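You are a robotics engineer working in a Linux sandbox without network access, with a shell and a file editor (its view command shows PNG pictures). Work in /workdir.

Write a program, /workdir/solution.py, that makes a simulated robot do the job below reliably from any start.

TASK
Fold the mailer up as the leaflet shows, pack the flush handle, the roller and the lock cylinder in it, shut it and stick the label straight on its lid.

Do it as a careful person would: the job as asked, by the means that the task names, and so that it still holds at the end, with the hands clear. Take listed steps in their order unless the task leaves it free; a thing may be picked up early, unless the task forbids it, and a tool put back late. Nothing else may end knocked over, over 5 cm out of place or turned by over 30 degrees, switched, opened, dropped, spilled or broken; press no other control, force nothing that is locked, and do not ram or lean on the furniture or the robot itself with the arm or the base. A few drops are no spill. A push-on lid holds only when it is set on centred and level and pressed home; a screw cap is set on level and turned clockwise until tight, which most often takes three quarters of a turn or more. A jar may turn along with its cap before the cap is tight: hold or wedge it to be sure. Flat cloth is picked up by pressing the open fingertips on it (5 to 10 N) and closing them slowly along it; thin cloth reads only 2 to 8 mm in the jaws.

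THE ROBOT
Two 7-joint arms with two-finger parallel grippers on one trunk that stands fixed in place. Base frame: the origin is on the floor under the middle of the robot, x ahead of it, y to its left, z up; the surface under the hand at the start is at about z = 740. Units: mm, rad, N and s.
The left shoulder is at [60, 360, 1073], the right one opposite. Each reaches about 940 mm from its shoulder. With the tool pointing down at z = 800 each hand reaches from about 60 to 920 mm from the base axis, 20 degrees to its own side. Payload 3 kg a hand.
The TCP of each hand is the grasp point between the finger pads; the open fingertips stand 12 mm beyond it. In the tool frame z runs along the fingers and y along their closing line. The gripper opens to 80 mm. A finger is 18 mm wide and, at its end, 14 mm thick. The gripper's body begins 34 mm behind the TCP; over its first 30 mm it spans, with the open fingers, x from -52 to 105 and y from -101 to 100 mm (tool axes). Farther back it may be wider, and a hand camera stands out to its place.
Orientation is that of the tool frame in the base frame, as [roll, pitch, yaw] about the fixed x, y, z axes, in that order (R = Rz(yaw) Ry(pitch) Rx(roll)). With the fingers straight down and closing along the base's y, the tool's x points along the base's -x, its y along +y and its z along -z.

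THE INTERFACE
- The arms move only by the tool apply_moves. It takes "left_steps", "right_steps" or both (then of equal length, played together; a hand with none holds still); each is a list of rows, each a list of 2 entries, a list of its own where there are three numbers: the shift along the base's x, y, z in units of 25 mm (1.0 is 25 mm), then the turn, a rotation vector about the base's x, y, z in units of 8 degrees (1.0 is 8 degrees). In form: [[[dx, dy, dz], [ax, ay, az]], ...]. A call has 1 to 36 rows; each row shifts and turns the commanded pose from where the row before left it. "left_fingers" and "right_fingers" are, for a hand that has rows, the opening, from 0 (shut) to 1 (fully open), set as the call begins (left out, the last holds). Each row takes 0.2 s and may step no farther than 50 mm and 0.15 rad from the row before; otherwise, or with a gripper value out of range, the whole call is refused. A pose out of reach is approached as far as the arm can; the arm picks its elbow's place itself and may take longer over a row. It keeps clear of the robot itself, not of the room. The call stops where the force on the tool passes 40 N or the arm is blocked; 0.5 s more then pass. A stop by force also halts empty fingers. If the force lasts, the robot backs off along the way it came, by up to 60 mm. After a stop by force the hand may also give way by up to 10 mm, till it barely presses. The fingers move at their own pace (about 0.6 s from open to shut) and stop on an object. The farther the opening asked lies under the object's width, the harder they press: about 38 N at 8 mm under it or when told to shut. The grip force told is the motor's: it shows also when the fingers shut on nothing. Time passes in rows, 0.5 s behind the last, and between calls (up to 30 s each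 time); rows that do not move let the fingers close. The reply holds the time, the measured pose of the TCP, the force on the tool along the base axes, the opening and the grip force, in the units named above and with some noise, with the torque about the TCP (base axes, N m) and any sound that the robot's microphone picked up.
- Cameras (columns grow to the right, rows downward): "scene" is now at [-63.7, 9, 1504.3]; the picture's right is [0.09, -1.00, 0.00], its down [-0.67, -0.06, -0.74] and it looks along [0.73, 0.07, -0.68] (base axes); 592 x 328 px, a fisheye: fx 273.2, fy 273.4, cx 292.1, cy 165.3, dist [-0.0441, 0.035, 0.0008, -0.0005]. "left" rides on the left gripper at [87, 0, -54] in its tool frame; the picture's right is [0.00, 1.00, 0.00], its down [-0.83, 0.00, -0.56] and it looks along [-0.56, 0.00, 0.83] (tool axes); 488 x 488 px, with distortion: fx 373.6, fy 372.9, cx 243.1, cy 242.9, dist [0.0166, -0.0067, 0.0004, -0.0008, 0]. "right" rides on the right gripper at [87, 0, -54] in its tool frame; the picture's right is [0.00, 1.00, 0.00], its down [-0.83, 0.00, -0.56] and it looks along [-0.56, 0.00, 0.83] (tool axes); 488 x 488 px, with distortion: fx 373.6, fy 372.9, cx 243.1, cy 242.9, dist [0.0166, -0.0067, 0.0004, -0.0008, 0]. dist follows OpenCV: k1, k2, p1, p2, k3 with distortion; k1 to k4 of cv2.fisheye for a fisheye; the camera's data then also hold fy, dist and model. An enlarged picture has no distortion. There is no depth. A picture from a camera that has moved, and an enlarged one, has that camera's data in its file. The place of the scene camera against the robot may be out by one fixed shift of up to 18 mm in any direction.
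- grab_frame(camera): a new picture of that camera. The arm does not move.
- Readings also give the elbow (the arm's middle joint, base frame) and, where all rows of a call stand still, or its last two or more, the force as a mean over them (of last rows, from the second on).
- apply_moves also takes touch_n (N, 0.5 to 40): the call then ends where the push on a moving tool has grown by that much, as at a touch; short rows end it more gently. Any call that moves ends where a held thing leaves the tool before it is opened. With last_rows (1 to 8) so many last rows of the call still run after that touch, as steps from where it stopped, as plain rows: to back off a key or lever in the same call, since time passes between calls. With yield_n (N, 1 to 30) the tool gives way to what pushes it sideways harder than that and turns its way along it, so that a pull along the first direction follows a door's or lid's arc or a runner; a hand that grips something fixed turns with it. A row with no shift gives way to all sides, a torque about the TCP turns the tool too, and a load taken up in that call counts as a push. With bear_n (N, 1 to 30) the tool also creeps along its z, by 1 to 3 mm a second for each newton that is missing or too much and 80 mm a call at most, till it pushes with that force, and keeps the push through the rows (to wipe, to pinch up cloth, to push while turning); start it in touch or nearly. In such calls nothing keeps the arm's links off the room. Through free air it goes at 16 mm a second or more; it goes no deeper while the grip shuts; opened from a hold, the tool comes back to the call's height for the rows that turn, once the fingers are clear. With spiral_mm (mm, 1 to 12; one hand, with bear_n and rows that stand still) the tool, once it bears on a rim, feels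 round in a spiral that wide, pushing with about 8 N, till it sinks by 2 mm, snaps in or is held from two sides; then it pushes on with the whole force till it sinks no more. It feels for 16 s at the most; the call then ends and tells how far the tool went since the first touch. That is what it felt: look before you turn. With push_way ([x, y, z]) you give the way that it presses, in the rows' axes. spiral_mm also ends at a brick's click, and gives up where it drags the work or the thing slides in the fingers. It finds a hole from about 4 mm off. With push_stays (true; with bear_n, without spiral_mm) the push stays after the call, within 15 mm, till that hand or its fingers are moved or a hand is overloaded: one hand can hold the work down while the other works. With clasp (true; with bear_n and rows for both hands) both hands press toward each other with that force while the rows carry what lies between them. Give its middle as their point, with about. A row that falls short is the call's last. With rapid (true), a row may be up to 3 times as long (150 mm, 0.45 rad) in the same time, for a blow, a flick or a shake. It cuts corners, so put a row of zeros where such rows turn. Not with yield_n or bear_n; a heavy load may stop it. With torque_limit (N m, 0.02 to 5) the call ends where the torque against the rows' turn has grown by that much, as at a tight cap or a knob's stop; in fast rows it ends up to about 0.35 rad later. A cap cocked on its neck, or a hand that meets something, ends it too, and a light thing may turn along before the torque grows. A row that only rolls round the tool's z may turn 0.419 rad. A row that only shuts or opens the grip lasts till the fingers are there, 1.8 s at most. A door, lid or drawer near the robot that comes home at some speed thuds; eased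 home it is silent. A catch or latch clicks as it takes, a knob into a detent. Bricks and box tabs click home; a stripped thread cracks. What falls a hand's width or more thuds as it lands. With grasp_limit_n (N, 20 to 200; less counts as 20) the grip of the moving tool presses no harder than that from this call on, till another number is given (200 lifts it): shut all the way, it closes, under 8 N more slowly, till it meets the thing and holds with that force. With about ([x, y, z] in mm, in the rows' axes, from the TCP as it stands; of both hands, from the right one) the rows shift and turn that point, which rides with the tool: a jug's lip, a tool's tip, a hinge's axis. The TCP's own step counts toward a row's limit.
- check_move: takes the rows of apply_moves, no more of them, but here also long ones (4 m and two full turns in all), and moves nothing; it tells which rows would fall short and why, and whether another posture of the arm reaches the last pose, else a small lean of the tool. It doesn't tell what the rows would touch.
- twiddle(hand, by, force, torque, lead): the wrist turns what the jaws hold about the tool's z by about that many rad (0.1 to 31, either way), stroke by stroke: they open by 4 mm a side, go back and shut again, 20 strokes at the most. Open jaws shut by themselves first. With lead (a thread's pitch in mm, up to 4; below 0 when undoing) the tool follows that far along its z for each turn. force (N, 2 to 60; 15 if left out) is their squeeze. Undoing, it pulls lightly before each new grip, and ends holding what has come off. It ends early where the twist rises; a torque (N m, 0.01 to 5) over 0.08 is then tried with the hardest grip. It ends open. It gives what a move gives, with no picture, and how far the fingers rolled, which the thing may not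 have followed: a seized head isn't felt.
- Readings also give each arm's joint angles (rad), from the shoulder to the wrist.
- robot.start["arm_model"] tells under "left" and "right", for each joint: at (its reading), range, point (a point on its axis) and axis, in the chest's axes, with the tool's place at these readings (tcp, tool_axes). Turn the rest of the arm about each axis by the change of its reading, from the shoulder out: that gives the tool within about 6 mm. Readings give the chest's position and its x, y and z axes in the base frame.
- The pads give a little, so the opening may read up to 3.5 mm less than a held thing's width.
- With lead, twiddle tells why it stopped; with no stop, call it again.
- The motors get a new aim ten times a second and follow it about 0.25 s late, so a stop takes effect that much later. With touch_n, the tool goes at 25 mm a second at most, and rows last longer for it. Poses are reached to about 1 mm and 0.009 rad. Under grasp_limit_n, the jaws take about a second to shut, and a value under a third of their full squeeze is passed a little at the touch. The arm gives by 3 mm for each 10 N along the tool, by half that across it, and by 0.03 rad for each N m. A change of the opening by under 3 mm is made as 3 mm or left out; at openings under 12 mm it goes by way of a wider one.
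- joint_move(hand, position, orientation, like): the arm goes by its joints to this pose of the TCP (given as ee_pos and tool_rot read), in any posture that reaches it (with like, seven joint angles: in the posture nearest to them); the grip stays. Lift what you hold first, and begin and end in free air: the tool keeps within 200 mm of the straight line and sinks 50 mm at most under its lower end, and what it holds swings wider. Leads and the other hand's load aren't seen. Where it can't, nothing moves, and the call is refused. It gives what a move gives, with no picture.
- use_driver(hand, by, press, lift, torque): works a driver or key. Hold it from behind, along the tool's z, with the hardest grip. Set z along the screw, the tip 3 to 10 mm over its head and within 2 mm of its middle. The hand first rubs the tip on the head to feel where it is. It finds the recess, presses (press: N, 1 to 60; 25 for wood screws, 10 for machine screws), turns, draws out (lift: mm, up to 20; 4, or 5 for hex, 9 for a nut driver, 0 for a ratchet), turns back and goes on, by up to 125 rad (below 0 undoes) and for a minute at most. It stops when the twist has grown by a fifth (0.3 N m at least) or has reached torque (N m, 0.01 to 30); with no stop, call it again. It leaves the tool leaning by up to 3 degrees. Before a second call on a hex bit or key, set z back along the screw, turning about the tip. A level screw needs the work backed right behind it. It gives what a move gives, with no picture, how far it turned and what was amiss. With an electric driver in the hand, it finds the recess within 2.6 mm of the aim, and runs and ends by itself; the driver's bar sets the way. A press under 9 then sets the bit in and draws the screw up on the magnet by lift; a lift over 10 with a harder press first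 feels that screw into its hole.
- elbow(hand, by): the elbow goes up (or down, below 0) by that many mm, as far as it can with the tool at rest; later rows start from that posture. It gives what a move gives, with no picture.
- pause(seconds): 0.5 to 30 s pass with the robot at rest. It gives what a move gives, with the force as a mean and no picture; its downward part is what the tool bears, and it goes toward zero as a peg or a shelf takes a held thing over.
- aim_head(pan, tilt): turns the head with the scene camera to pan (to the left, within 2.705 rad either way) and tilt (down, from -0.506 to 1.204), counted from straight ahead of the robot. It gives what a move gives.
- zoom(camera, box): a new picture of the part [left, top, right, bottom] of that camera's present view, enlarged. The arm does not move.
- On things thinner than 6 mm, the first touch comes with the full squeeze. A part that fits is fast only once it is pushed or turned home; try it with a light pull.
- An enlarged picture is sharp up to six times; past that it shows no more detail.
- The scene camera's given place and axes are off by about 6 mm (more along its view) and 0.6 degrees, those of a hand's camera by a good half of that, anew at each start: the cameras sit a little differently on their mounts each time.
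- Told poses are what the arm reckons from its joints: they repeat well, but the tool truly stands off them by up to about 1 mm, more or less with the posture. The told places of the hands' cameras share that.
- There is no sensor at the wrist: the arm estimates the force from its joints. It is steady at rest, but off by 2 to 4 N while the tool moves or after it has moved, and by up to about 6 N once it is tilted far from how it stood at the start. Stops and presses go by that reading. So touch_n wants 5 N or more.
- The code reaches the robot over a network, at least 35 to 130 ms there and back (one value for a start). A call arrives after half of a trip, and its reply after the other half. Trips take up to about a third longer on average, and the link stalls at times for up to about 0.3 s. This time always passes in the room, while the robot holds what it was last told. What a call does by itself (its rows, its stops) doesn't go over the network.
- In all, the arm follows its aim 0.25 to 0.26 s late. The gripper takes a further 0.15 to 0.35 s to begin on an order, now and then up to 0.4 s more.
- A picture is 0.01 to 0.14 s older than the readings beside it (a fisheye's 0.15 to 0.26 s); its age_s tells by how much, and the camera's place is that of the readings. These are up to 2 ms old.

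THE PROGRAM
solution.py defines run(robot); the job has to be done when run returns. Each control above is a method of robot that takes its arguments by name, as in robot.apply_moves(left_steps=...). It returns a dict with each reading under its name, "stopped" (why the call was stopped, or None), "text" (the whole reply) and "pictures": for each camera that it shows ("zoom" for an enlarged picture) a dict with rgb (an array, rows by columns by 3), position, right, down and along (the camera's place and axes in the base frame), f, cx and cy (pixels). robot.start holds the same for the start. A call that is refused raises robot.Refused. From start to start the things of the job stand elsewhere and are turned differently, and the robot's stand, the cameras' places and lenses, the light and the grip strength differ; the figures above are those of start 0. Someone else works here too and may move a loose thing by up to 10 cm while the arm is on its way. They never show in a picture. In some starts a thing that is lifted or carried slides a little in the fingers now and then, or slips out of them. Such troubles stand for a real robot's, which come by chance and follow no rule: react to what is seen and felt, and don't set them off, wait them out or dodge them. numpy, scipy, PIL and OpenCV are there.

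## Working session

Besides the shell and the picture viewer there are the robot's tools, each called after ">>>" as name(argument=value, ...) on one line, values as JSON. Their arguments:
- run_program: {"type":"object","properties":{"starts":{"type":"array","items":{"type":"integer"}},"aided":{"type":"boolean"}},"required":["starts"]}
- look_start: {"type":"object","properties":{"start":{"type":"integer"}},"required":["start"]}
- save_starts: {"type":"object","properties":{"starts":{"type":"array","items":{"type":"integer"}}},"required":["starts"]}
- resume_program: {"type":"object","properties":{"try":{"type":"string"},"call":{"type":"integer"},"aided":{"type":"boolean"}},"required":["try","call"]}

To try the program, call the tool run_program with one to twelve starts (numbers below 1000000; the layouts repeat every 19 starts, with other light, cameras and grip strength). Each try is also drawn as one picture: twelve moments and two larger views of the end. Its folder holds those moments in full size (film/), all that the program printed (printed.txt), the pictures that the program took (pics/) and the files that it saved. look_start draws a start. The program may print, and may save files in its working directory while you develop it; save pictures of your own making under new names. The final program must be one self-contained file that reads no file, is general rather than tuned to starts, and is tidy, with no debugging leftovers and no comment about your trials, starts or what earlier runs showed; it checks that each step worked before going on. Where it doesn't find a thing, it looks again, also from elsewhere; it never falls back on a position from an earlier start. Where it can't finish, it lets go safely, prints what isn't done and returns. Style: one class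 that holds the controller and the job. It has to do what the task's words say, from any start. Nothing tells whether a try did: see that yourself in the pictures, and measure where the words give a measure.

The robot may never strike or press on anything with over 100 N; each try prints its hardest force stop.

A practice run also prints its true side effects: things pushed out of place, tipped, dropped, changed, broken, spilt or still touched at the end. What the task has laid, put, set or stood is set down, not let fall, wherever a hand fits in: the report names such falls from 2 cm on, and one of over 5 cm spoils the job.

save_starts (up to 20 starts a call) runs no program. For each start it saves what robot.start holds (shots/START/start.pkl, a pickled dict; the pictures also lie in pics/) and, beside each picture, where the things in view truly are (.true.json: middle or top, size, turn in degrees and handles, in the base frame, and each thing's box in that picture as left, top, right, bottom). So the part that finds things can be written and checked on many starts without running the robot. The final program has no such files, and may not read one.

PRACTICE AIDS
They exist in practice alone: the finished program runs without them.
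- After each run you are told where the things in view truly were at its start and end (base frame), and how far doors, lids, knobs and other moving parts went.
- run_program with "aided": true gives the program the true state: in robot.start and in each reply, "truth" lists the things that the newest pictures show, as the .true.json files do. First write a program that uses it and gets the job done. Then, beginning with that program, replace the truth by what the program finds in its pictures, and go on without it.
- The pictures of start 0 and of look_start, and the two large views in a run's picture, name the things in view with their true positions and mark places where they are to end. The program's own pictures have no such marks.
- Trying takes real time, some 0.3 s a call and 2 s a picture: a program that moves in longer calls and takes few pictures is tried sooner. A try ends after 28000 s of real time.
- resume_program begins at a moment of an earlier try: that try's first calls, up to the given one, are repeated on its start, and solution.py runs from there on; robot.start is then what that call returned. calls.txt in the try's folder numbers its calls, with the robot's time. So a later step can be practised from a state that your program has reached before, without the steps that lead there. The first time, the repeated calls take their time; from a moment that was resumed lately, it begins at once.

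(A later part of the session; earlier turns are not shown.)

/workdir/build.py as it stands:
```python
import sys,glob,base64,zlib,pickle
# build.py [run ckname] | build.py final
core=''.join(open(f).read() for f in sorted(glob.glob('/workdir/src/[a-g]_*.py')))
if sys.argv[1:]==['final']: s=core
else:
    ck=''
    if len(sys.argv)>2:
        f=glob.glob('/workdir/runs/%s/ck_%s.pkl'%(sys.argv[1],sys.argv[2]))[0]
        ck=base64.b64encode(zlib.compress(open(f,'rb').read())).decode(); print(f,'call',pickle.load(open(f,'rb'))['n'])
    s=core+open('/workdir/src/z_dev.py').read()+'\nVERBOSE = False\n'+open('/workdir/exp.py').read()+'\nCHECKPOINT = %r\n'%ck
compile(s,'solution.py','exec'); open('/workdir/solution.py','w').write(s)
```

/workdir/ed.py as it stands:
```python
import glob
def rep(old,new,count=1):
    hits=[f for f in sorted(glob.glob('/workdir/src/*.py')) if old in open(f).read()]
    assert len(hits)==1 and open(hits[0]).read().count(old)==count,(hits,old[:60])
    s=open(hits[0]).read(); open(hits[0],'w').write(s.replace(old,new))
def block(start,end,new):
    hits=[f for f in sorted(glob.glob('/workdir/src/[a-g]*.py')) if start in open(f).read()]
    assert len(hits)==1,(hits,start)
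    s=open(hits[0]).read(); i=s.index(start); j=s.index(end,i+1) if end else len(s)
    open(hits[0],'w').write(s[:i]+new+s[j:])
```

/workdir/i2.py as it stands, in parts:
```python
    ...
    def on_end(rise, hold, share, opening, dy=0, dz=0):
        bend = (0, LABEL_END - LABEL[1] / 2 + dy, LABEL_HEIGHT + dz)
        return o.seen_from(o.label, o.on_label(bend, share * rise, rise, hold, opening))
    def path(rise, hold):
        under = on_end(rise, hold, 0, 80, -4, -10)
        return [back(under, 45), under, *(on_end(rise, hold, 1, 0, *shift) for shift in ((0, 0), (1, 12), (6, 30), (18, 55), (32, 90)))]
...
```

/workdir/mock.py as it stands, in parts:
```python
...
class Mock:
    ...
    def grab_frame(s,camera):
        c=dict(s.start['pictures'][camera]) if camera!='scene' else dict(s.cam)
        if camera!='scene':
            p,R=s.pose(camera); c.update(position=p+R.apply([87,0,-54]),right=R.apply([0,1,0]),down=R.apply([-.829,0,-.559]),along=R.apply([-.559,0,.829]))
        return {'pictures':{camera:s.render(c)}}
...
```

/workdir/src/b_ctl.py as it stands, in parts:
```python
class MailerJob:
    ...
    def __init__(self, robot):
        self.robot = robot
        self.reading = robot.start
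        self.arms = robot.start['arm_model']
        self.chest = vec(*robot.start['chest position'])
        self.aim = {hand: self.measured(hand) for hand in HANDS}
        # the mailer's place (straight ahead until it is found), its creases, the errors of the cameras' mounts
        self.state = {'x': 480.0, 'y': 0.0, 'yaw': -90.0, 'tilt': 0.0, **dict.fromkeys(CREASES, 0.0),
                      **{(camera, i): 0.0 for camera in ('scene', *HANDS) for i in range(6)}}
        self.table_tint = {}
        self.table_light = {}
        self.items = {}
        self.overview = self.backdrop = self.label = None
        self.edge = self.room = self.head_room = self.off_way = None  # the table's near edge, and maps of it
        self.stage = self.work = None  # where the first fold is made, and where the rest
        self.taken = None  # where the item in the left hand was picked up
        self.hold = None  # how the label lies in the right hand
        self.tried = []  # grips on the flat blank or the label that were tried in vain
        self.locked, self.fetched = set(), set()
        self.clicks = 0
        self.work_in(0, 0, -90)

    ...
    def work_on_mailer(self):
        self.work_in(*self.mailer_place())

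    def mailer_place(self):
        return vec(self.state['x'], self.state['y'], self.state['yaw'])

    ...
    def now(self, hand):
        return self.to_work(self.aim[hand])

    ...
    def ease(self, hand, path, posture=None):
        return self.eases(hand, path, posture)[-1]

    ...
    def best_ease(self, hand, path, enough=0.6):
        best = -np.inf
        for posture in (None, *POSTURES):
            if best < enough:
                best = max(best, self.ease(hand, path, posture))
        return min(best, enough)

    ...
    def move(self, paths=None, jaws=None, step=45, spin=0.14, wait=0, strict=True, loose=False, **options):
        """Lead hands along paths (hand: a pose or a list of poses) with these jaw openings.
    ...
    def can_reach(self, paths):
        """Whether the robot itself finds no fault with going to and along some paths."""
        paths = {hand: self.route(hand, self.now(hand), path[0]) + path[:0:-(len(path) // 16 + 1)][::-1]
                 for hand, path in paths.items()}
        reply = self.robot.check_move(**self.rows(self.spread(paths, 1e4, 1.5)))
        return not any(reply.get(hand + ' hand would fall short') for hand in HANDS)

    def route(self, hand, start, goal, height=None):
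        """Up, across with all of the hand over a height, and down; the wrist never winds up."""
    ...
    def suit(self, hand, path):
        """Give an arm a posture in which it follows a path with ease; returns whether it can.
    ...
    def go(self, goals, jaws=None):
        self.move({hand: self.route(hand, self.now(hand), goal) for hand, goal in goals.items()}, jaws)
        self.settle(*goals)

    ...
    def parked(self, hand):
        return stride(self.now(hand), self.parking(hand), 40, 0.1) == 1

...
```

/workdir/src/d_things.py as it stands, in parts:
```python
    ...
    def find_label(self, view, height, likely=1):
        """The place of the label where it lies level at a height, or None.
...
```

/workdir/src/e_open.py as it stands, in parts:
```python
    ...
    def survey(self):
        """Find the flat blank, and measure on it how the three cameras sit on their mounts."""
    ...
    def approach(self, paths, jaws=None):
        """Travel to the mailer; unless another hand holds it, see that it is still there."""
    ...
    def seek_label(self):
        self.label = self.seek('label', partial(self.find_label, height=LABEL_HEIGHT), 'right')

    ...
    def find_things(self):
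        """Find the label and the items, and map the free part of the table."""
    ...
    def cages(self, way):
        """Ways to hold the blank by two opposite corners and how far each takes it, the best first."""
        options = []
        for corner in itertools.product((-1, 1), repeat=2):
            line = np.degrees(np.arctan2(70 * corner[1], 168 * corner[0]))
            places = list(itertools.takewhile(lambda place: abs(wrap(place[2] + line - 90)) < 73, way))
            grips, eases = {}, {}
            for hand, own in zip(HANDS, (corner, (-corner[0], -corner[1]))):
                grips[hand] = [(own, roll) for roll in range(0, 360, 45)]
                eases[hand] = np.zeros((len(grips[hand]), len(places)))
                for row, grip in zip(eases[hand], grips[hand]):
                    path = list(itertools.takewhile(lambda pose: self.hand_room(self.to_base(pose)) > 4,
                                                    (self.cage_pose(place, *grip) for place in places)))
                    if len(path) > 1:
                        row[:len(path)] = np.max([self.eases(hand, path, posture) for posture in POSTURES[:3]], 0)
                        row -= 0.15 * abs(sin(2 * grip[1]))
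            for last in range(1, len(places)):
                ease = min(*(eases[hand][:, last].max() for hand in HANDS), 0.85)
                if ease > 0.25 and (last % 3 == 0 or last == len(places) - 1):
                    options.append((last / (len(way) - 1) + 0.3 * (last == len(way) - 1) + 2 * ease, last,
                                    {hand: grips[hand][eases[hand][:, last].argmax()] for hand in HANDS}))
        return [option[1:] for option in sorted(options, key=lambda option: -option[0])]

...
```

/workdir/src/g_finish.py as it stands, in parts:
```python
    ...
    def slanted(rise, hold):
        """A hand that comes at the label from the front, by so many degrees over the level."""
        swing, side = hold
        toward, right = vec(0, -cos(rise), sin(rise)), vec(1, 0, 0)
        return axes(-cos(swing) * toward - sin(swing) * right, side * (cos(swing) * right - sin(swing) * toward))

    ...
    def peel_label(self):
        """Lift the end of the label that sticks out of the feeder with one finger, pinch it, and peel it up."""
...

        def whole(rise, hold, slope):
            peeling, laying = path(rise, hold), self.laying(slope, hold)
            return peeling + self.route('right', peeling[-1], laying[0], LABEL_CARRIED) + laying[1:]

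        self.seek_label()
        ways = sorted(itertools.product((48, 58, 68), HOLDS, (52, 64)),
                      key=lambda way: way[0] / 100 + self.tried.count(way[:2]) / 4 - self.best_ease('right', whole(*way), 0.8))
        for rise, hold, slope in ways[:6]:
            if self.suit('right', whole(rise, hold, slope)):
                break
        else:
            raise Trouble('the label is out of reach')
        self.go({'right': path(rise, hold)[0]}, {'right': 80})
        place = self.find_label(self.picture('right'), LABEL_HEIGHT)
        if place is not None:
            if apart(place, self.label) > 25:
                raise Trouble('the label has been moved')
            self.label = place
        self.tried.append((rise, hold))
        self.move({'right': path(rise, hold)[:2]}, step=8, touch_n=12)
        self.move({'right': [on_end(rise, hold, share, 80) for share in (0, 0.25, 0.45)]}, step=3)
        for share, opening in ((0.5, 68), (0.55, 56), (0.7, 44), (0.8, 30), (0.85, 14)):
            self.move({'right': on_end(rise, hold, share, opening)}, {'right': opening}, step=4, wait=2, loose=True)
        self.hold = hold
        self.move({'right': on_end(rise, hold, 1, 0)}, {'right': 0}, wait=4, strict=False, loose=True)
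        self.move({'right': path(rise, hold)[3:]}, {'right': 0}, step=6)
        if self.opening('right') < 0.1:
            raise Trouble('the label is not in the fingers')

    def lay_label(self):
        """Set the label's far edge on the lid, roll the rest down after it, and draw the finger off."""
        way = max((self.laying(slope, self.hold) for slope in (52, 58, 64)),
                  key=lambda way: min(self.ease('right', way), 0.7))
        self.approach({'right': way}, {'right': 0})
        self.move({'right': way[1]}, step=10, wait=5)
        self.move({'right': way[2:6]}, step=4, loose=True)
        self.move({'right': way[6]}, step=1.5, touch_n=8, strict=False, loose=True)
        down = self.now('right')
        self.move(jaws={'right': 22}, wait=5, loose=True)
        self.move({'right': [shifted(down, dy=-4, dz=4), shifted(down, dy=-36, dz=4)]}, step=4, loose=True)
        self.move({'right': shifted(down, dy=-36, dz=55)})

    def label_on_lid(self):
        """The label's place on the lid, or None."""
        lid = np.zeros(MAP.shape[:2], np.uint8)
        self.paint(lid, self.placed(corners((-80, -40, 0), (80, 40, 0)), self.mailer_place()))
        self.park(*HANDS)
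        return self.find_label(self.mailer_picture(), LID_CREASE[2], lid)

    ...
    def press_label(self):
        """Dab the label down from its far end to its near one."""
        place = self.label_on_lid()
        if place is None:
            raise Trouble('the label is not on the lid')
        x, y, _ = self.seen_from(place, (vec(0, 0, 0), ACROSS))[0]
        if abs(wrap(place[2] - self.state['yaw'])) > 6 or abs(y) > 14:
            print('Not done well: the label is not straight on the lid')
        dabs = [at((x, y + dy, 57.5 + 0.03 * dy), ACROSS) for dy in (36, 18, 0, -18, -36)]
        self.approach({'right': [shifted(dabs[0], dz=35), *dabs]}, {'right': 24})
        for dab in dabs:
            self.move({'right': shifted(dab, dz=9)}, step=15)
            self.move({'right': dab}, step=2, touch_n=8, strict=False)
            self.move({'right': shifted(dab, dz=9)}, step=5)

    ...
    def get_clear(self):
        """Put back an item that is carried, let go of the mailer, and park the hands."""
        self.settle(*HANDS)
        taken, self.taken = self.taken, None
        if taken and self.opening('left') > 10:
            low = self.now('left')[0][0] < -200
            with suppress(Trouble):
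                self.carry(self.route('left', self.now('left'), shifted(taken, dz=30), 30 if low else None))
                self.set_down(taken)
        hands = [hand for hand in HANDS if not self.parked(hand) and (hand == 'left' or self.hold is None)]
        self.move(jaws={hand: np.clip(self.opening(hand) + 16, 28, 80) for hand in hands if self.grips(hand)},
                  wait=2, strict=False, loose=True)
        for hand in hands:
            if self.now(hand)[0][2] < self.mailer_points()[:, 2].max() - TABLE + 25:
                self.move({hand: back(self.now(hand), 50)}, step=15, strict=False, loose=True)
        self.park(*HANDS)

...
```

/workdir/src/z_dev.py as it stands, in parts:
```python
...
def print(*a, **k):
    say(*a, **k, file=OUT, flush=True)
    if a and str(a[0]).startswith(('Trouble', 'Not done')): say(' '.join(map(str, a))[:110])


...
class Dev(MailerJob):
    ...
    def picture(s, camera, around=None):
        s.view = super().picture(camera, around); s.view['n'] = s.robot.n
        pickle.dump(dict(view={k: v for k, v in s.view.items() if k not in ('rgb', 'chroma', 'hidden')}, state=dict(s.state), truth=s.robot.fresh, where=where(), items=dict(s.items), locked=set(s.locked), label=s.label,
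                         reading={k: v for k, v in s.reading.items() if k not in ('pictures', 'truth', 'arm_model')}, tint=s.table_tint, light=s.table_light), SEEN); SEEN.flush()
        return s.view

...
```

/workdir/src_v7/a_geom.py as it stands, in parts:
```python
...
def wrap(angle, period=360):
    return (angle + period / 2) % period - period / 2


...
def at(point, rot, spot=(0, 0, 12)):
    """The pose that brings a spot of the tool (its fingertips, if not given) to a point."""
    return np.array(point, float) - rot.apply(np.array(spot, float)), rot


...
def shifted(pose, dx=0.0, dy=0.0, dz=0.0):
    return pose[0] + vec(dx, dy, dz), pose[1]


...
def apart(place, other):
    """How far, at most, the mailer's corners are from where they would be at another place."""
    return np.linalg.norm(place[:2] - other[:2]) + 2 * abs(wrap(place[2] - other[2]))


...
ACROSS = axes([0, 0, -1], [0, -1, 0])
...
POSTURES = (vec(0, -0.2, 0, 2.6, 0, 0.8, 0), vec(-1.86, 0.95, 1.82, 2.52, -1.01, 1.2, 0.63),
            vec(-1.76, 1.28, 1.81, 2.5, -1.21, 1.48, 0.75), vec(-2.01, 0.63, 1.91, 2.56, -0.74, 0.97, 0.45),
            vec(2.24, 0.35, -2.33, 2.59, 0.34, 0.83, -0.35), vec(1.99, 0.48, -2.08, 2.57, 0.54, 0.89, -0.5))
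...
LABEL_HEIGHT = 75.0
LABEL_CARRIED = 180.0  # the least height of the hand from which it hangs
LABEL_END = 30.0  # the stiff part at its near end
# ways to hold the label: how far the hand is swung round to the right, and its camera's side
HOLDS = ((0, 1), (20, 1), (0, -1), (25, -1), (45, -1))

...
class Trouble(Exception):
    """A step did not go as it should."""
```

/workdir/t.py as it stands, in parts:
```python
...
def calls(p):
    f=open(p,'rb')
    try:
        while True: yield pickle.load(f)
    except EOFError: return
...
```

```bash
cd /workdir && cp -r src src_v8 && cat > p1.py <<'E'
from ed import *
rep("""# ways to hold the label: how far the hand is swung round to the right, and its camera's side
HOLDS = ((0, 1), (20, 1), (0, -1), (25, -1), (45, -1))""",
"""# ways to hold the label: the hand, how far it is swung round to the right, and its camera's side
HOLDS = (('right', 0, 1), ('right', 20, 1), ('right', 0, -1), ('right', 25, -1), ('right', 45, -1), ('left', -20, -1))""")
rep("self.hold = None  # how the label lies in the right hand","self.hold = None  # how the label lies in a hand")
rep("        swing, side = hold\n","        _, swing, side = hold\n")
block("        def whole(rise, hold, slope):","    def label_on_lid(self):",'''        def whole(rise, hold, slope):
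            peeling, laying = path(rise, hold), self.laying(slope, hold)
            return hold[0], peeling + self.route(hold[0], peeling[-1], laying[0], LABEL_CARRIED) + laying[1:]

        self.seek_label()
        ways = sorted(itertools.product((48, 58), HOLDS, (52, 64)), key=lambda way: (
            way[0] / 100 + self.tried.count(way[:2]) / 4 + 0.2 * (way[1][0] == 'left') - self.best_ease(*whole(*way), 0.8)))
        for rise, hold, slope in ways[:6]:
            if self.suit(*whole(rise, hold, slope)):
                break
        else:
            raise Trouble('the label is out of reach')
        hand = hold[0]
        self.go({hand: path(rise, hold)[0]}, {hand: 80})
        place = self.find_label(self.picture(hand), LABEL_HEIGHT)
        if place is not None:
            if apart(place, self.label) > 25:
                raise Trouble('the label has been moved')
            self.label = place
        self.tried.append((rise, hold))
        self.move({hand: path(rise, hold)[:2]}, step=8, touch_n=12)
        self.move({hand: [on_end(rise, hold, share, 80) for share in (0, 0.25, 0.45)]}, step=3)
        for share, opening in ((0.5, 68), (0.55, 56), (0.7, 44), (0.8, 30), (0.85, 14)):
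            self.move({hand: on_end(rise, hold, share, opening)}, {hand: opening}, step=4, wait=2, loose=True)
        self.hold = hold
        self.move({hand: on_end(rise, hold, 1, 0)}, {hand: 0}, wait=4, strict=False, loose=True)
        self.move({hand: path(rise, hold)[3:]}, {hand: 0}, step=6)
        if self.opening(hand) < 0.1:
            raise Trouble('the label is not in the fingers')

    def lay_label(self):
        """Set the label's far edge on the lid, roll the rest down after it, and draw the finger off."""
        hand = self.hold[0]
        way = max((self.laying(slope, self.hold) for slope in (52, 58, 64)),
                  key=lambda way: min(self.ease(hand, way), 0.7))
        self.approach({hand: way}, {hand: 0})
        self.move({hand: way[1]}, step=10, wait=5)
        self.move({hand: way[2:6]}, step=4, loose=True)
        self.move({hand: way[6]}, step=1.5, touch_n=8, strict=False, loose=True)
        down = self.now(hand)
        self.move(jaws={hand: 22}, wait=5, loose=True)
        self.move({hand: [shifted(down, dy=-4, dz=4), shifted(down, dy=-36, dz=4)]}, step=4, loose=True)
        self.move({hand: shifted(down, dy=-36, dz=55)})

''')
rep("""if not self.parked(hand) and (hand == 'left' or self.hold is None)]""","""if not self.parked(hand) and hand not in (self.hold or ())]""")
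# askew message only when the mailer is where it is thought to be
rep("""        if abs(wrap(place[2] - self.state['yaw'])) > 6 or abs(y) > 14:
            print('Not done well: the label is not straight on the lid')
        dabs = [at((x, y + dy, 57.5 + 0.03 * dy), ACROSS) for dy in (36, 18, 0, -18, -36)]
        self.approach({'right': [shifted(dabs[0], dz=35), *dabs]}, {'right': 24})
""","""        dabs = [at((x, y + dy, 57.5 + 0.03 * dy), ACROSS) for dy in (36, 18, 0, -18, -36)]
        self.approach({'right': [shifted(dabs[0], dz=35), *dabs]}, {'right': 24})
        if abs(wrap(place[2] - self.state['yaw'])) > 6 or abs(y) > 14:
            print('Not done well: the label is not straight on the lid')
""")
# cages
rep("for posture in POSTURES[:3]], 0)","for posture in POSTURES], 0)")
rep("if ease > 0.25 and (last % 3","if ease > 0.15 and (last % 3")
E
python3 p1.py; cat > exp.py <<'E'
def script(j):
    j.survey(); j.find_things()
    print('label', j.label, j.mailer_place())
    j.state.update(x=431., y=-27., yaw=-90.); j.work_on_mailer()
    j.unmoved = lambda: True
    global VERBOSE
    VERBOSE = True
    try:
        j.peel_label()
        j.robot.grab_frame(camera='scene'); print(j.robot.fresh.get('label'))
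        hand = j.hold[0]
        way = max((j.laying(slope, j.hold) for slope in (52, 58, 64)), key=lambda way: min(j.ease(hand, way), 0.7))
        j.approach({hand: way}, {hand: 0}); print('reach', j.can_reach({hand: way}), j.hold)
        j.robot.grab_frame(camera='scene'); print(j.robot.fresh.get('label'))
    except Trouble as t: print('Trouble', t)
E
python3 build.py; cat i1.py
```

```text
from h1 import *
run=sys.argv[1]; o=load(run,sys.argv[2]); o.tried=[]
if len(sys.argv)>3: o.state.update(zip(('x','y','yaw'),map(float,sys.argv[3:6])))
o.work_on_mailer()
way,work=o.plan_places(); print(way[0],way[-1],work,len(way))
for corner in itertools.product((-1, 1), repeat=2):
    line = np.degrees(np.arctan2(70 * corner[1], 168 * corner[0]))
    places = list(itertools.takewhile(lambda place: abs(wrap(place[2] + line - 90)) < 73, way))
    if not places: continue
    for hand, own in zip(HANDS, (corner, (-corner[0], -corner[1]))):
        for roll in range(0,360,45):
            path=[o.cage_pose(p,own,roll) for p in places]
            rooms=np.array([o.hand_room(o.to_base(p)) for p in path])
            e=np.array([o.eases(hand,path,p) for p in POSTURES])
            print(corner,hand,roll,o.to_base(path[0])[0].round(),rooms.round()[[0,1,-1]],e[:,-1].round(2))
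im=np.zeros(MAP.shape[:2]+(3,),np.uint8); im[o.head_room>0]=(90,90,90); im[o.feeder()]=(0,0,200)
for p,c in ((way[0],(0,120,0)),):
    for n in PANELS:
        m=np.zeros(MAP.shape[:2],np.uint8); o.paint(m,o.placed([(x,y,0) for x,y in PANELS[n][3]],p)); im[m>0]=c
cv2.imwrite('v.png',cv2.resize(im[::-1,::-1],None,fx=3,fy=3,interpolation=0))
```

>>> run_program(starts=[3800,3803], aided=true)

```text
start 3800: the program ran to its end; ended at 81 s after 70 calls; force stops 0; side effects: sp label is still touched; picture: runs/111_start3800/film.png
truly, at the start (base frame, mm): mailer middle [426.0, -71.0, 741.0], turned -112.0 degrees; flush handle middle [552.0, 188.0, 748.0], turned 176.0 degrees; mailer inside top [429.0, -72.0, 743.0], turned -112.0 degrees; roller middle [304.0, 232.0, 748.0], turned -121.0 degrees; lock cylinder middle [402.0, 248.0, 747.0], turned -85.0 degrees; label middle [359.0, -407.0, 815.0], turned -96.0 degrees; mailer right lid wing middle [541.0, -244.0, 741.0], turned to 0.0 degrees (shut 90.0, open 0.0); mailer right back ear middle [457.0, -223.0, 741.0], turned to 0.0 degrees (shut 90.0, open 0.0); mailer lid middle [584.0, -134.0, 741.0], turned to -0.0 degrees (shut 90.0, open 0.0); mailer tuck flap middle [659.0, -163.0, 741.0], turned to -0.0 degrees (shut 90.0, open 0.0); label feeder middle [397.0, -411.0, 777.0], turned -96.0 degrees; mailer back wall middle [506.0, -103.0, 741.0], turned to -0.0 degrees (shut 90.0, open 0.0); mailer left inner wall middle [500.0, 118.0, 741.0], turned to 0.0 degrees (shut 90.0, open 0.0); mailer right outer wall middle [375.0, -199.0, 741.0], turned to 0.0 degrees (shut 90.0, open 0.0); mailer right wall top middle [363.0, -230.0, 741.0], turned to 0.0 degrees (shut 90.0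, open 0.0); mailer right inner wall middle [351.0, -260.0, 741.0], turned to 0.0 degrees (shut 90.0, open 0.0)
truly, at the end (base frame, mm): mailer middle [426.0, -71.0, 741.0], turned -112.0 degrees; flush handle middle [552.0, 188.0, 748.0], turned 176.0 degrees; mailer inside top [429.0, -72.0, 743.0], turned -112.0 degrees; roller middle [304.0, 232.0, 748.0], turned -121.0 degrees; lock cylinder middle [402.0, 248.0, 747.0], turned -85.0 degrees; label middle [447.0, -43.0, 890.0], turned -90.0 degrees; mailer front wall middle [346.0, -39.0, 741.0], turned to 0.0 degrees (shut 90.0, open 0.0); mailer back wall middle [506.0, -103.0, 741.0], turned to -0.0 degrees (shut 90.0, open 0.0); mailer left outer wall middle [476.0, 57.0, 741.0], turned to 0.0 degrees (shut 90.0, open 0.0); mailer left front ear middle [394.0, 81.0, 741.0], turned to -0.0 degrees (shut 90.0, open 0.0); mailer left back ear middle [552.0, 19.0, 741.0], turned to 0.0 degrees (shut 90.0, open 0.0); mailer left wall top middle [488.0, 88.0, 741.0], turned to 0.0 degrees (shut 90.0, open 0.0); mailer right outer wall middle [375.0, -199.0, 741.0], turned to 0.0 degrees (shut 90.0, open 0.0); mailer right front ear middle [299.0, -161.0, 741.0], turned to -0.0 degrees (shut 90.0, open 0.0); mailer left inner wall middle [500.0, 118.0, 741.0], turned to 0.0 degrees (shut 90.0, open 0.0); mailer lid middle [584.0, -134.0, 741.0], turned to -0.0 degrees (shut 90.0, open 0.0)
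truly, parts that move: mailer right lid wing turns from 90 (shut) to 0 (open) degrees: 0 at the start, 0 to 0 on the way, 0 at the end; mailer right back ear turns from 90 (shut) to 0 (open) degrees: 0 at the start, 0 to 0 on the way, 0 at the end; mailer lid turns from 90 (shut) to 0 (open) degrees: -0 at the start, -0 to -0 on the way, -0 at the end; mailer tuck flap turns from 90 (shut) to 0 (open) degrees: -0 at the start, -0 to -0 on the way, -0 at the end; mailer back wall turns from 90 (shut) to 0 (open) degrees: -0 at the start, -0 to -0 on the way, -0 at the end; mailer left inner wall turns from 90 (shut) to 0 (open) degrees: 0 at the start, 0 to 0 on the way, 0 at the end; mailer right outer wall turns from 90 (shut) to 0 (open) degrees: 0 at the start, 0 to 0 on the way, 0 at the end; mailer right wall top turns from 90 (shut) to 0 (open) degrees: 0 at the start, 0 to 0 on the way, 0 at the end

start 3803: the program ran to its end; ended at 49 s after 34 calls; force stops 1, the hardest at 40 N; side effects: sp label is still touched; picture: runs/111_start3803/film.png
truly, at the start (base frame, mm): mailer middle [476.0, -72.0, 741.0], turned 133.0 degrees; flush handle middle [442.0, 304.0, 748.0], turned -145.0 degrees; mailer inside top [473.0, -75.0, 743.0], turned 133.0 degrees; roller middle [336.0, 264.0, 748.0], turned 96.0 degrees; lock cylinder middle [551.0, 307.0, 747.0], turned -66.0 degrees; label middle [354.0, -407.0, 815.0], turned -86.0 degrees; mailer left outer wall middle [570.0, -174.0, 741.0], turned to -0.0 degrees (shut 90.0, open 0.0); mailer left front ear middle [626.0, -110.0, 741.0], turned to -0.0 degrees (shut 90.0, open 0.0); mailer left wall top middle [592.0, -198.0, 741.0], turned to 0.0 degrees (shut 90.0, open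 0.0); mailer left inner wall middle [614.0, -221.0, 741.0], turned to 0.0 degrees (shut 90.0, open 0.0); mailer left back ear middle [502.0, -225.0, 741.0], turned to 0.0 degrees (shut 90.0, open 0.0); mailer front wall middle [539.0, -14.0, 741.0], turned to 0.0 degrees (shut 90.0, open 0.0); mailer back wall middle [413.0, -131.0, 741.0], turned to -0.0 degrees (shut 90.0, open 0.0); folded blue work t-shirt middle [508.0, 580.0, 769.0], turned -89.0 degrees; mailer left lid wing middle [431.0, -276.0, 741.0], turned to 0.0 degrees (shut 90.0, open 0.0); mailer right front ear middle [450.0, 81.0, 741.0], turned to -0.0 degrees (shut 90.0, open 0.0)
truly, at the end (base frame, mm): mailer middle [476.0, -72.0, 741.0], turned 133.0 degrees; flush handle middle [442.0, 304.0, 748.0], turned -145.0 degrees; mailer inside top [473.0, -75.0, 743.0], turned 133.0 degrees; roller middle [336.0, 264.0, 748.0], turned 96.0 degrees; lock cylinder middle [551.0, 307.0, 747.0], turned -66.0 degrees; label middle [358.0, -407.0, 823.0], turned -86.0 degrees; label feeder middle [392.0, -405.0, 777.0], turned -86.0 degrees; mailer left lid wing middle [431.0, -276.0, 741.0], turned to 0.0 degrees (shut 90.0, open 0.0); mailer tuck flap middle [291.0, -243.0, 741.0], turned to -0.0 degrees (shut 90.0, open 0.0); mailer lid middle [351.0, -188.0, 741.0], turned to -0.0 degrees (shut 90.0, open 0.0); louvre slat middle [331.0, -645.0, 764.0], turned -90.0 degrees; louvre slat middle [361.0, -645.0, 764.0], turned -90.0 degrees; louvre slat middle [391.0, -645.0, 764.0], turned -90.0 degrees; louvre slat middle [421.0, -645.0, 764.0], turned -90.0 degrees; mailer left back ear middle [502.0, -225.0, 741.0], turned to 0.0 degrees (shut 90.0, open 0.0); louvre slat middle [451.0, -645.0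, 764.0], turned -90.0 degrees
truly, parts that move: mailer left outer wall turns from 90 (shut) to 0 (open) degrees: -0 at the start, -0 to -0 on the way, -0 at the end; mailer left front ear turns from 90 (shut) to 0 (open) degrees: -0 at the start, -0 to -0 on the way, -0 at the end; mailer left wall top turns from 90 (shut) to 0 (open) degrees: 0 at the start, 0 to 0 on the way, 0 at the end; mailer left inner wall turns from 90 (shut) to 0 (open) degrees: 0 at the start, 0 to 0 on the way, 0 at the end; mailer left back ear turns from 90 (shut) to 0 (open) degrees: 0 at the start, 0 to 0 on the way, 0 at the end; mailer front wall turns from 90 (shut) to 0 (open) degrees: 0 at the start, 0 to 0 on the way, 0 at the end; mailer back wall turns from 90 (shut) to 0 (open) degrees: -0 at the start, -0 to -0 on the way, -0 at the end; mailer left lid wing turns from 90 (shut) to 0 (open) degrees: 0 at the start, 0 to 0 on the way, 0 at the end
Trouble stopped in row 3 (right hand): the force on the tool passed its limit at 40 N (the readings are from a
```

```bash
cd /workdir && cut -c1-260 runs/111_start3800/log.txt | tail -32; echo; cut -c1-300 runs/111_start3803/log.txt | tail -14; grep -n "" runs/111_start3803/log.txt | wc -l
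```

```text
  [41] unreachable left: row 10, 11 (row 10: the arm would meet the other arm; short by 51.0 mm and 0.0 rad; another posture of the arm
  [42] unreachable left: row 10, 11 (row 10: the arm would meet the other arm; short by 51.0 mm and 0.0 rad; another posture of the arm
  [43] posture left 1 off 0.02
  [44] unreachable left: row 10, 11 (row 10: the arm would meet the other arm; short by 51.0 mm and 0.0 rad; another posture of the arm
  [45] posture left 2 off 0.05
  [46] unreachable left: row 10, 11 (row 10: the arm would meet the other arm; short by 51.0 mm and 0.0 rad; another posture of the arm
  [46] suit left 0.74 False [ 327. -387.  860.] suit:2116 < peel_label:1892
  [47] unreachable left: row 10, 11 (row 10: the arm would meet the other arm; short by 51.0 mm and 0.0 rad; another posture of the arm
  [48] posture left 2 off 0.05
  [49] unreachable left: row 10, 11 (row 10: the arm would meet the other arm; short by 51.0 mm and 0.0 rad; another posture of the arm
  [50] posture left 1 off 0.02
  [51] unreachable left: row 10, 11 (row 10: the arm would meet the other arm; short by 51.0 mm and 0.0 rad; another posture of the arm
  [52] unreachable left: row 10, 11 (row 10: the arm would meet the other arm; short by 51.0 mm and 0.0 rad; another posture of the arm
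  [52] suit left 0.63 False [ 327. -387.  860.] suit:2116 < peel_label:1892
  [53] posture right 5 off 0.05
  [54] suit right 0.26 True [ 328. -431.  852.] suit:2116 < peel_label:1892
  [55] lag go:568 < peel_label:1897 r p[ 404. -104.  112.] e[ 0.1 -0.9  0. ] F[1. 2. 2.] o80.0 q[ 1.7  0.1 -2.4  3.   1.3  1.  -0.4]
  [56] label 75.0 [ 358.9 -409.3  263.9] ([359.0, -407.0, 815.0], -96.0, 0, 'rel 16') mine -6.1
  [57] lag peel_label:1904 r p[379. -86.  85.] e[-0.3  0.4 -0.1] F[0. 2. 1.] o80.0 q[ 1.7 -0.1 -2.3  2.9  1.4  0.9 -0.5]
  [58] lag peel_label:1905 r p[380. -78. 108.] e[0.2 0.6 0. ] F[ 0.  2. -1.] o80.0 q[ 1.7  0.1 -2.3  2.9  1.4  1.  -0.4]
  [59] lag peel_label:1907 r p[379. -83. 106.] e[-0.2  0.4  0.3] F[0. 2. 0.] o68.0 q[ 1.7  0.1 -2.3  2.9  1.4  1.  -0.4]
  [60] lag peel_label:1907 r p[378. -87. 104.] e[-0.3  1.   0.2] F[-0.  2.  3.] o56.1 q[ 1.7  0.1 -2.3  3.   1.4  1.  -0.4]
  [61] lag peel_label:1907 r p[379. -89. 105.] e[0.1 1.  0.1] F[-1. -0.  1.] o44.1 q[ 1.7  0.1 -2.3  3.   1.4  1.  -0.4]
  [62] lag peel_label:1907 r p[378. -94. 103.] e[0.2 0.3 0.2] F[-0.  1.  1.] o30.0 q[ 1.7  0.1 -2.3  3.   1.4  1.  -0.5]
  [63] lag peel_label:1907 r p[378. -99. 100.] e[ 0.1  0.8 -0.2] F[2. 2. 2.] o14.1 q[ 1.7  0.1 -2.3  3.   1.4  1.  -0.5]
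  [64] lag peel_label:1909 r p[ 378. -101.   99.] e[ 0.3  0.6 -0. ] F[0. 2. 1.] o0.4 q[ 1.7  0.  -2.3  3.   1.4  1.  -0.5]
  [65] lag peel_label:1910 r p[381. -69. 189.] e[0.1 0.7 0.1] F[-1.  2.  1.] o0.4 q[ 1.9  0.5 -2.4  3.   1.4  1.3 -0.2]
{'name': 'label', 'centre': [379.0, -409.0, 896.0], 'size': [76.0, 90.0, 0.0], 'yaw': -96.0, 'tilt': 62, 'foot_top_z': [857.0, 936.0]}
  [68] lag go:568 < travel:575 < approach:1092 r p[ 16.  -4. 181.] e[-0.1  1.   0.2] F[-2.  3.  1.] o0.4 q[ 2.3  0.6 -1.6  2.7  2.4  0.9  0.1]
reach True ('right', 45, -1)
{'name': 'label', 'centre': [447.0, -43.0, 890.0], 'size': [76.0, 90.0, 0.0], 'yaw': -90.0, 'tilt': 56, 'foot_top_z': [853.0, 927.0]}
end @70 t=81

  [20] label 75.0 [ 354.2 -406.   274. ] ([354.0, -407.0, 815.0], -86.0, 0, 'rel 141') mine 141.2
label [ 354.2 -406.   274. ] [475.5 -73.5 132.8]
  [25] lag park:582 < seek:1106 < seek_label:1118 < peel_label:1888 
  [26] label 75.0 [ 353.9 -406.   274.4] ([354.0, -407.0, 815.0], -86.0, 0, 'rel 141') mine 4.4
  [27] posture right 5 off 0.04
  [29] lag go:568 < peel_label:1897 r p[ 411. -106.  112.] e[-0.7 -0.4  0.2] F[-0.  2.  1.] o80.2 q[ 1.7  0.  -2.4  2.9  1.1  1.1 -0.4]
  [30] label 75.0 [ 353.4 -407.1  274.1] ([354.0, -407.0, 815.0], -86.0, 0, 'rel 141') mine 4.1
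  [31] lag peel_label:1904 r p[379. -92.  85.] e[-0.6 -0.2  0.1] F[-0.  1.  3.] o80.2 q[ 1.7 -0.1 -2.3  2.9  1.2  0.9 -0.5]
  [32] lag peel_label:1905 r p[379. -84. 108.] e[0.3 0.5 0. ] F[-1.  2.  0.] o80.2 q[ 1.7  0.  -2.3  2.9  1.2  1.  -0.4]
  [33] lag peel_label:1907 r p[380. -89. 106.] e[0.4 0.7 0.1] F[-0.  1.  1.] o68.0 q[ 1.7  0.  -2.3  2.9  1.2  1.  -0.4]
  [34] STOP stopped in row 3 (right hand): the force on the tool passed its limit at 40 N (the reading @ peel_label:1907
        r p[380. -93. 105.] e[ 1.  -3.4 -1.5] F[-1.  2.  2.] o55.9 q[ 1.7  0.  -2.3  2.9  1.2  1.  -0.4]
Trouble stopped in row 3 (right hand): the force on the tool passed its limit at 40 N (the readings are from after the stop); the commanded pose is now the measured one
end @34 t=49
14
```

View /workdir/runs/111_start3803/film.png

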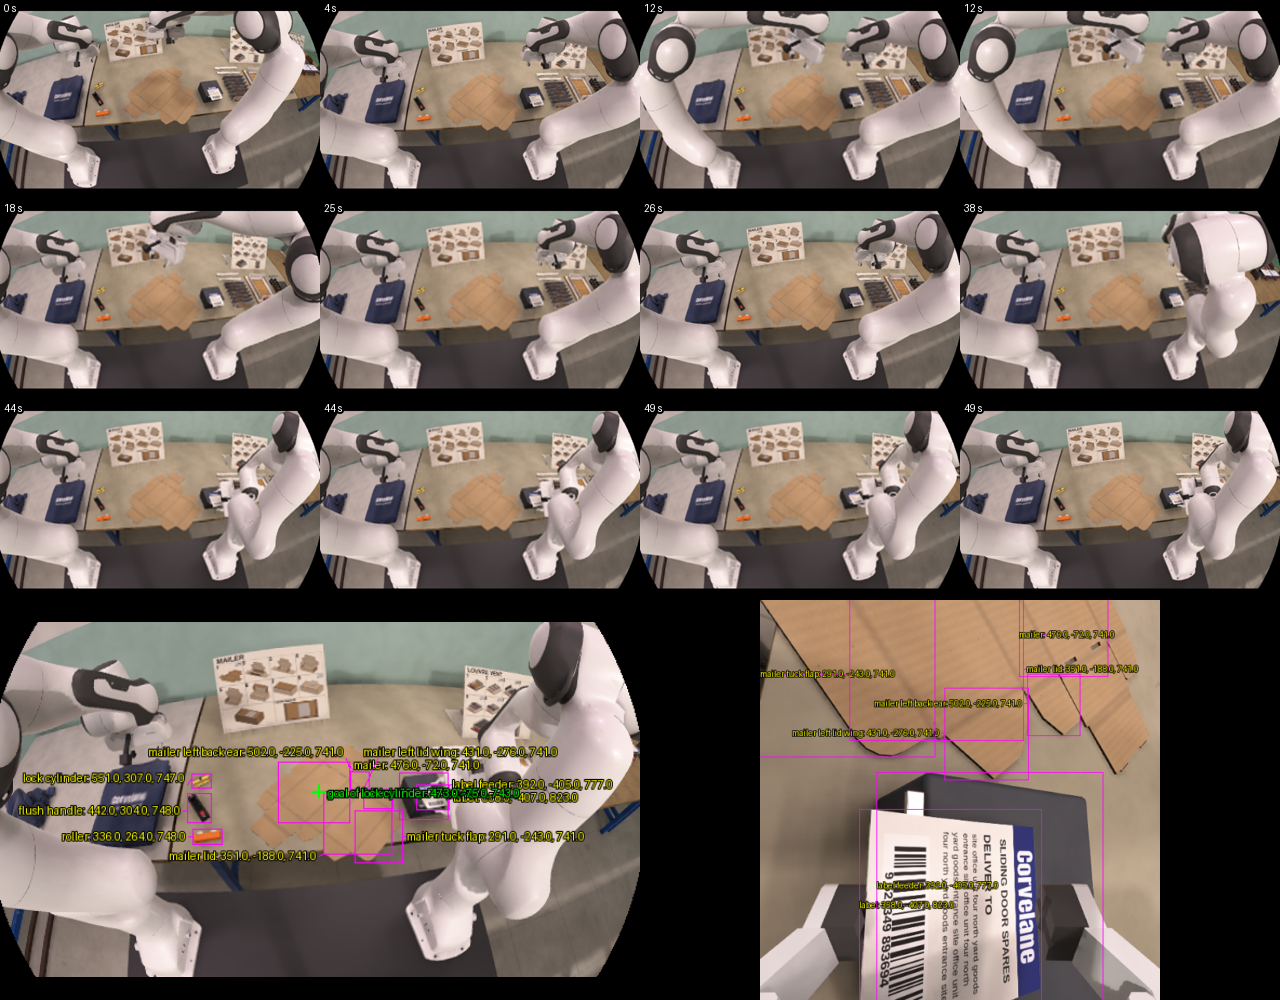

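View /workdir/runs/111_start3800/film.png

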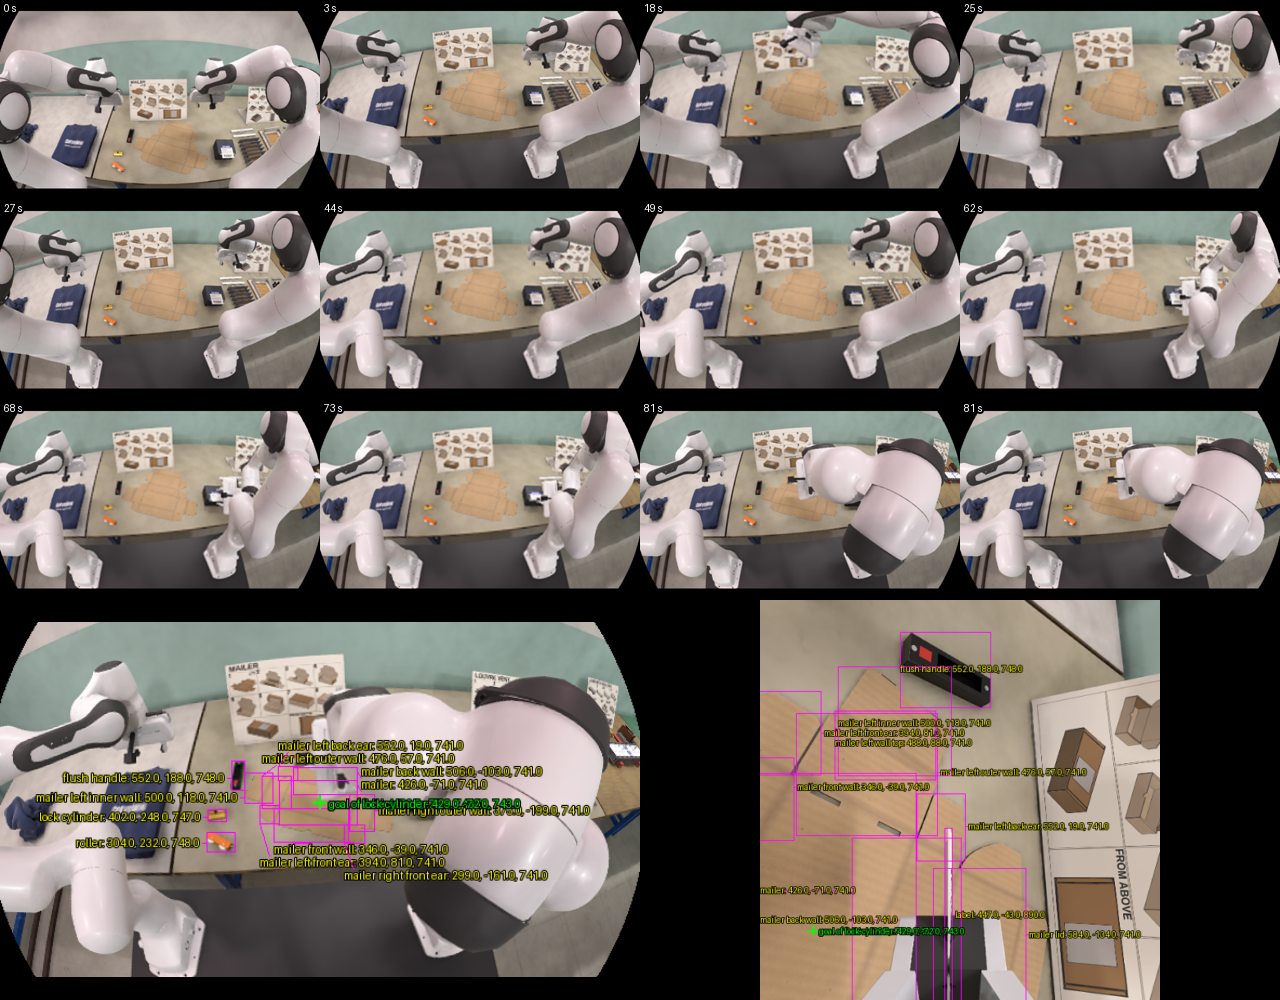

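```bash
cd /workdir; cat > i3.py <<'E'
from t import *
for run in sys.argv[1:]:
    print(run)
    for n,name,k,r,w in calls('runs/'+run+'/calls.pkl'):
        if w.startswith('peel_label') and name=='apply_moves':
            print('  ',n,w[:16],len(k['right_steps']),np.round(r['right_ee_pos'],1),np.round(r['right_force'],1),r['right_opening'],r['right_finger_force'],(r['stopped'] or '')[:50])
E
python3 i3.py 111_start3803 110_start3803 109_start3002 | cut -c1-170 | head -60
```

```text
5-lid 115.5..225 (x±97); wings x 97..146, y118..218; tuck 225..277 (x±91.5)
6:Leaflet: 2 front+back walls up,3 ears in,4 outer walls up,5 roll inner walls (tabs click),6 wings+tuck,7 shut (wings, tuck INSIDE),8 label (76 along box length, 90 across, ~+20mm right of centre)
7:Label 76x90 on feeder z=815, overhangs ~23mm toward robot. Standard Franka hand+arm.
8-tools: mont.py out cols scale files..., dev.py (load/project/ortho)
9-Hand (tool frame): tip z=+12, closed tip 18(x) x 28(y) until z=-7, widens to 48(y) at z=-25; body from z=-34: y±100,x±20..30; dark box x -28..-52,z -42..-86,y±18; camera cube ~(92,0,-58) size 26
10-commanded pose persists between calls (not measured). Poses near the shoulder (wrist <~250mm from shoulder axis) unreachable.
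--
29- 4 sym squeeze back ears (flat state) 140; 5 front ears vertical pinch-rotate; 6 raise back wall by right ear, hand over to LEFT WING pinch (holds back wall);
30: 7 right roll (lift by handle to 65, regrip, V-squeeze); 8 left roll; pack (hand tilted 30 fwd, push back); tuck+wings upright (wings must be FLAT during roll); shut (latch? overbent tuck may not hold); label
31-run034: sym squeeze along exact arc WORKS (lib1.squeeze): 154+20 -> rest 82+6. run035 rock fwd 62 -> front 57 -> rest 27. run036: fingertip sweep of front wall needs ~9N -> holder slides. crease moments ~1.7x earlier guess (front 0.3Nm, inner 0.14), about constant after yield.
32-run038: back ears squeeze (w40,tilt15,lean22,y76) OK 150->77. rest ~0.55*(max-8). hook of front wall at 32deg w/o holder FAILED (blank slides; pad friction on card seems ~0.3 too)
33-run039 CREASE LAW: limit ~154deg; rest -> 0.6*held angle with ~20s hold (0.53 at 1s); reverse window 28deg (push back to 43 -> rest 71; to 2 -> 30)
--
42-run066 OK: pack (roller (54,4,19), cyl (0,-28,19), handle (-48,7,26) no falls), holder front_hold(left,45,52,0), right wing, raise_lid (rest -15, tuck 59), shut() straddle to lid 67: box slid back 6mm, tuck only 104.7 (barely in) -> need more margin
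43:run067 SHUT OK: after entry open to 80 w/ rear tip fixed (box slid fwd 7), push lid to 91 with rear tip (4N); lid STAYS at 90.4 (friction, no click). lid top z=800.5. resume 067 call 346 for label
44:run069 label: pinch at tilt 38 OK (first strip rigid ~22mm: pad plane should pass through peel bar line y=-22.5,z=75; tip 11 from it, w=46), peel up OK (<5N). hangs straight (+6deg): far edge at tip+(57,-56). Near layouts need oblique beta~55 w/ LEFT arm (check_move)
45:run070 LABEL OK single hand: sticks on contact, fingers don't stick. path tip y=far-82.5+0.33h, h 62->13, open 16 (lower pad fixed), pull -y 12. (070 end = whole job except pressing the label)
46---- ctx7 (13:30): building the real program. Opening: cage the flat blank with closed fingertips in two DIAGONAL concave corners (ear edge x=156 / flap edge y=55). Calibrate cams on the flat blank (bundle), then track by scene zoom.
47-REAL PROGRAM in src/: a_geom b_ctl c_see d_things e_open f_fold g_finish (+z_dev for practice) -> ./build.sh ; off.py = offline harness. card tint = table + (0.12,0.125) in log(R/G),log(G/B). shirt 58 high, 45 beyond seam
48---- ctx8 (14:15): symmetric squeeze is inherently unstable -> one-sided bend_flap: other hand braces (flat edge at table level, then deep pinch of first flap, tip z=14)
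--
111_start3803
   31 peel_label:1904 7 [ 339.  -405.7  824.8] [0.7 0.3 3.3] 80.2 0.1 
   32 peel_label:1905 10 [ 346.7 -406.1  847.9] [1.7 0.6 0.2] 80.2 0.1 
   33 peel_label:1907 4 [ 342.5 -406.5  846.2] [1.  0.5 0.8] 68.0 0.0 
   34 peel_label:1907 4 [ 338.4 -407.1  844.6] [1.8 0.6 1.6] 55.9 0.0 stopped in row 3 (right hand): the force on the to
110_start3803
   596 peel_label:1902  7 [ 344.9 -417.2  818.3] [-0.2 -0.5  1.8] 79.8 0.0 
   597 peel_label:1903  10 [ 353.  -417.   843.4] [0.5 1.2 2.8] 79.8 0.0 
   598 peel_label:1905  4 [ 348.9 -417.3  843.2] [2.  1.8 2.6] 68.0 0.0 
   599 peel_label:1905  4 [ 344.  -416.6  841.6] [ 1.7 -0.2  1.6] 55.9 0.0 
   600 peel_label:1905  3 [ 342.1 -416.7  843.4] [2.1 0.8 1.6] 44.1 0.0 
   601 peel_label:1905  3 [ 338.3 -416.3  843.7] [ 3.3 -0.4  1.2] 30.0 0.0 
   602 peel_label:1905  4 [ 332.3 -416.2  841.3] [2.5 0.1 2.7] 14.1 0.1 
   603 peel_label:1907  5 [ 330.9 -416.3  841.3] [2.2 0.  1.4] 0.4 24.3 
   604 peel_label:1908  19 [ 362.5 -417.8  930.9] [0.6 0.5 0.8] 0.4 23.5 
109_start3002
   514 peel_label:1887  7 [ 335.  -408.6  819. ] [-0.7  1.3  4.1] 56.3 0.7 stopped in row 7 (right hand): the force on the to
   524 peel_label:1887  7 [ 333.5 -410.4  819.2] [-2.  -1.1 -0.3] 56.0 0.1 stopped in row 7 (right hand): the force on the to
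   534 peel_label:1887  7 [ 333.9 -409.1  819.1] [-1.3  0.8  3.5] 56.3 1.5 stopped in row 7 (right hand): the force on the to
   544 peel_label:1887  7 [ 335.  -408.1  818.9] [-1.2 -0.6  5.2] 56.3 1.1 stopped in row 7 (right hand): the force on the to
   554 peel_label:1887  7 [ 334.5 -408.7  819.3] [-0.9 -1.   2.3] 56.2 0.1 stopped in row 7 (right hand): the force on the to
   564 peel_label:1887  7 [ 335.5 -407.5  818.8] [-1.8  0.8  3.6] 56.2 0.8 stopped in row 7 (right hand): the force on the to
```

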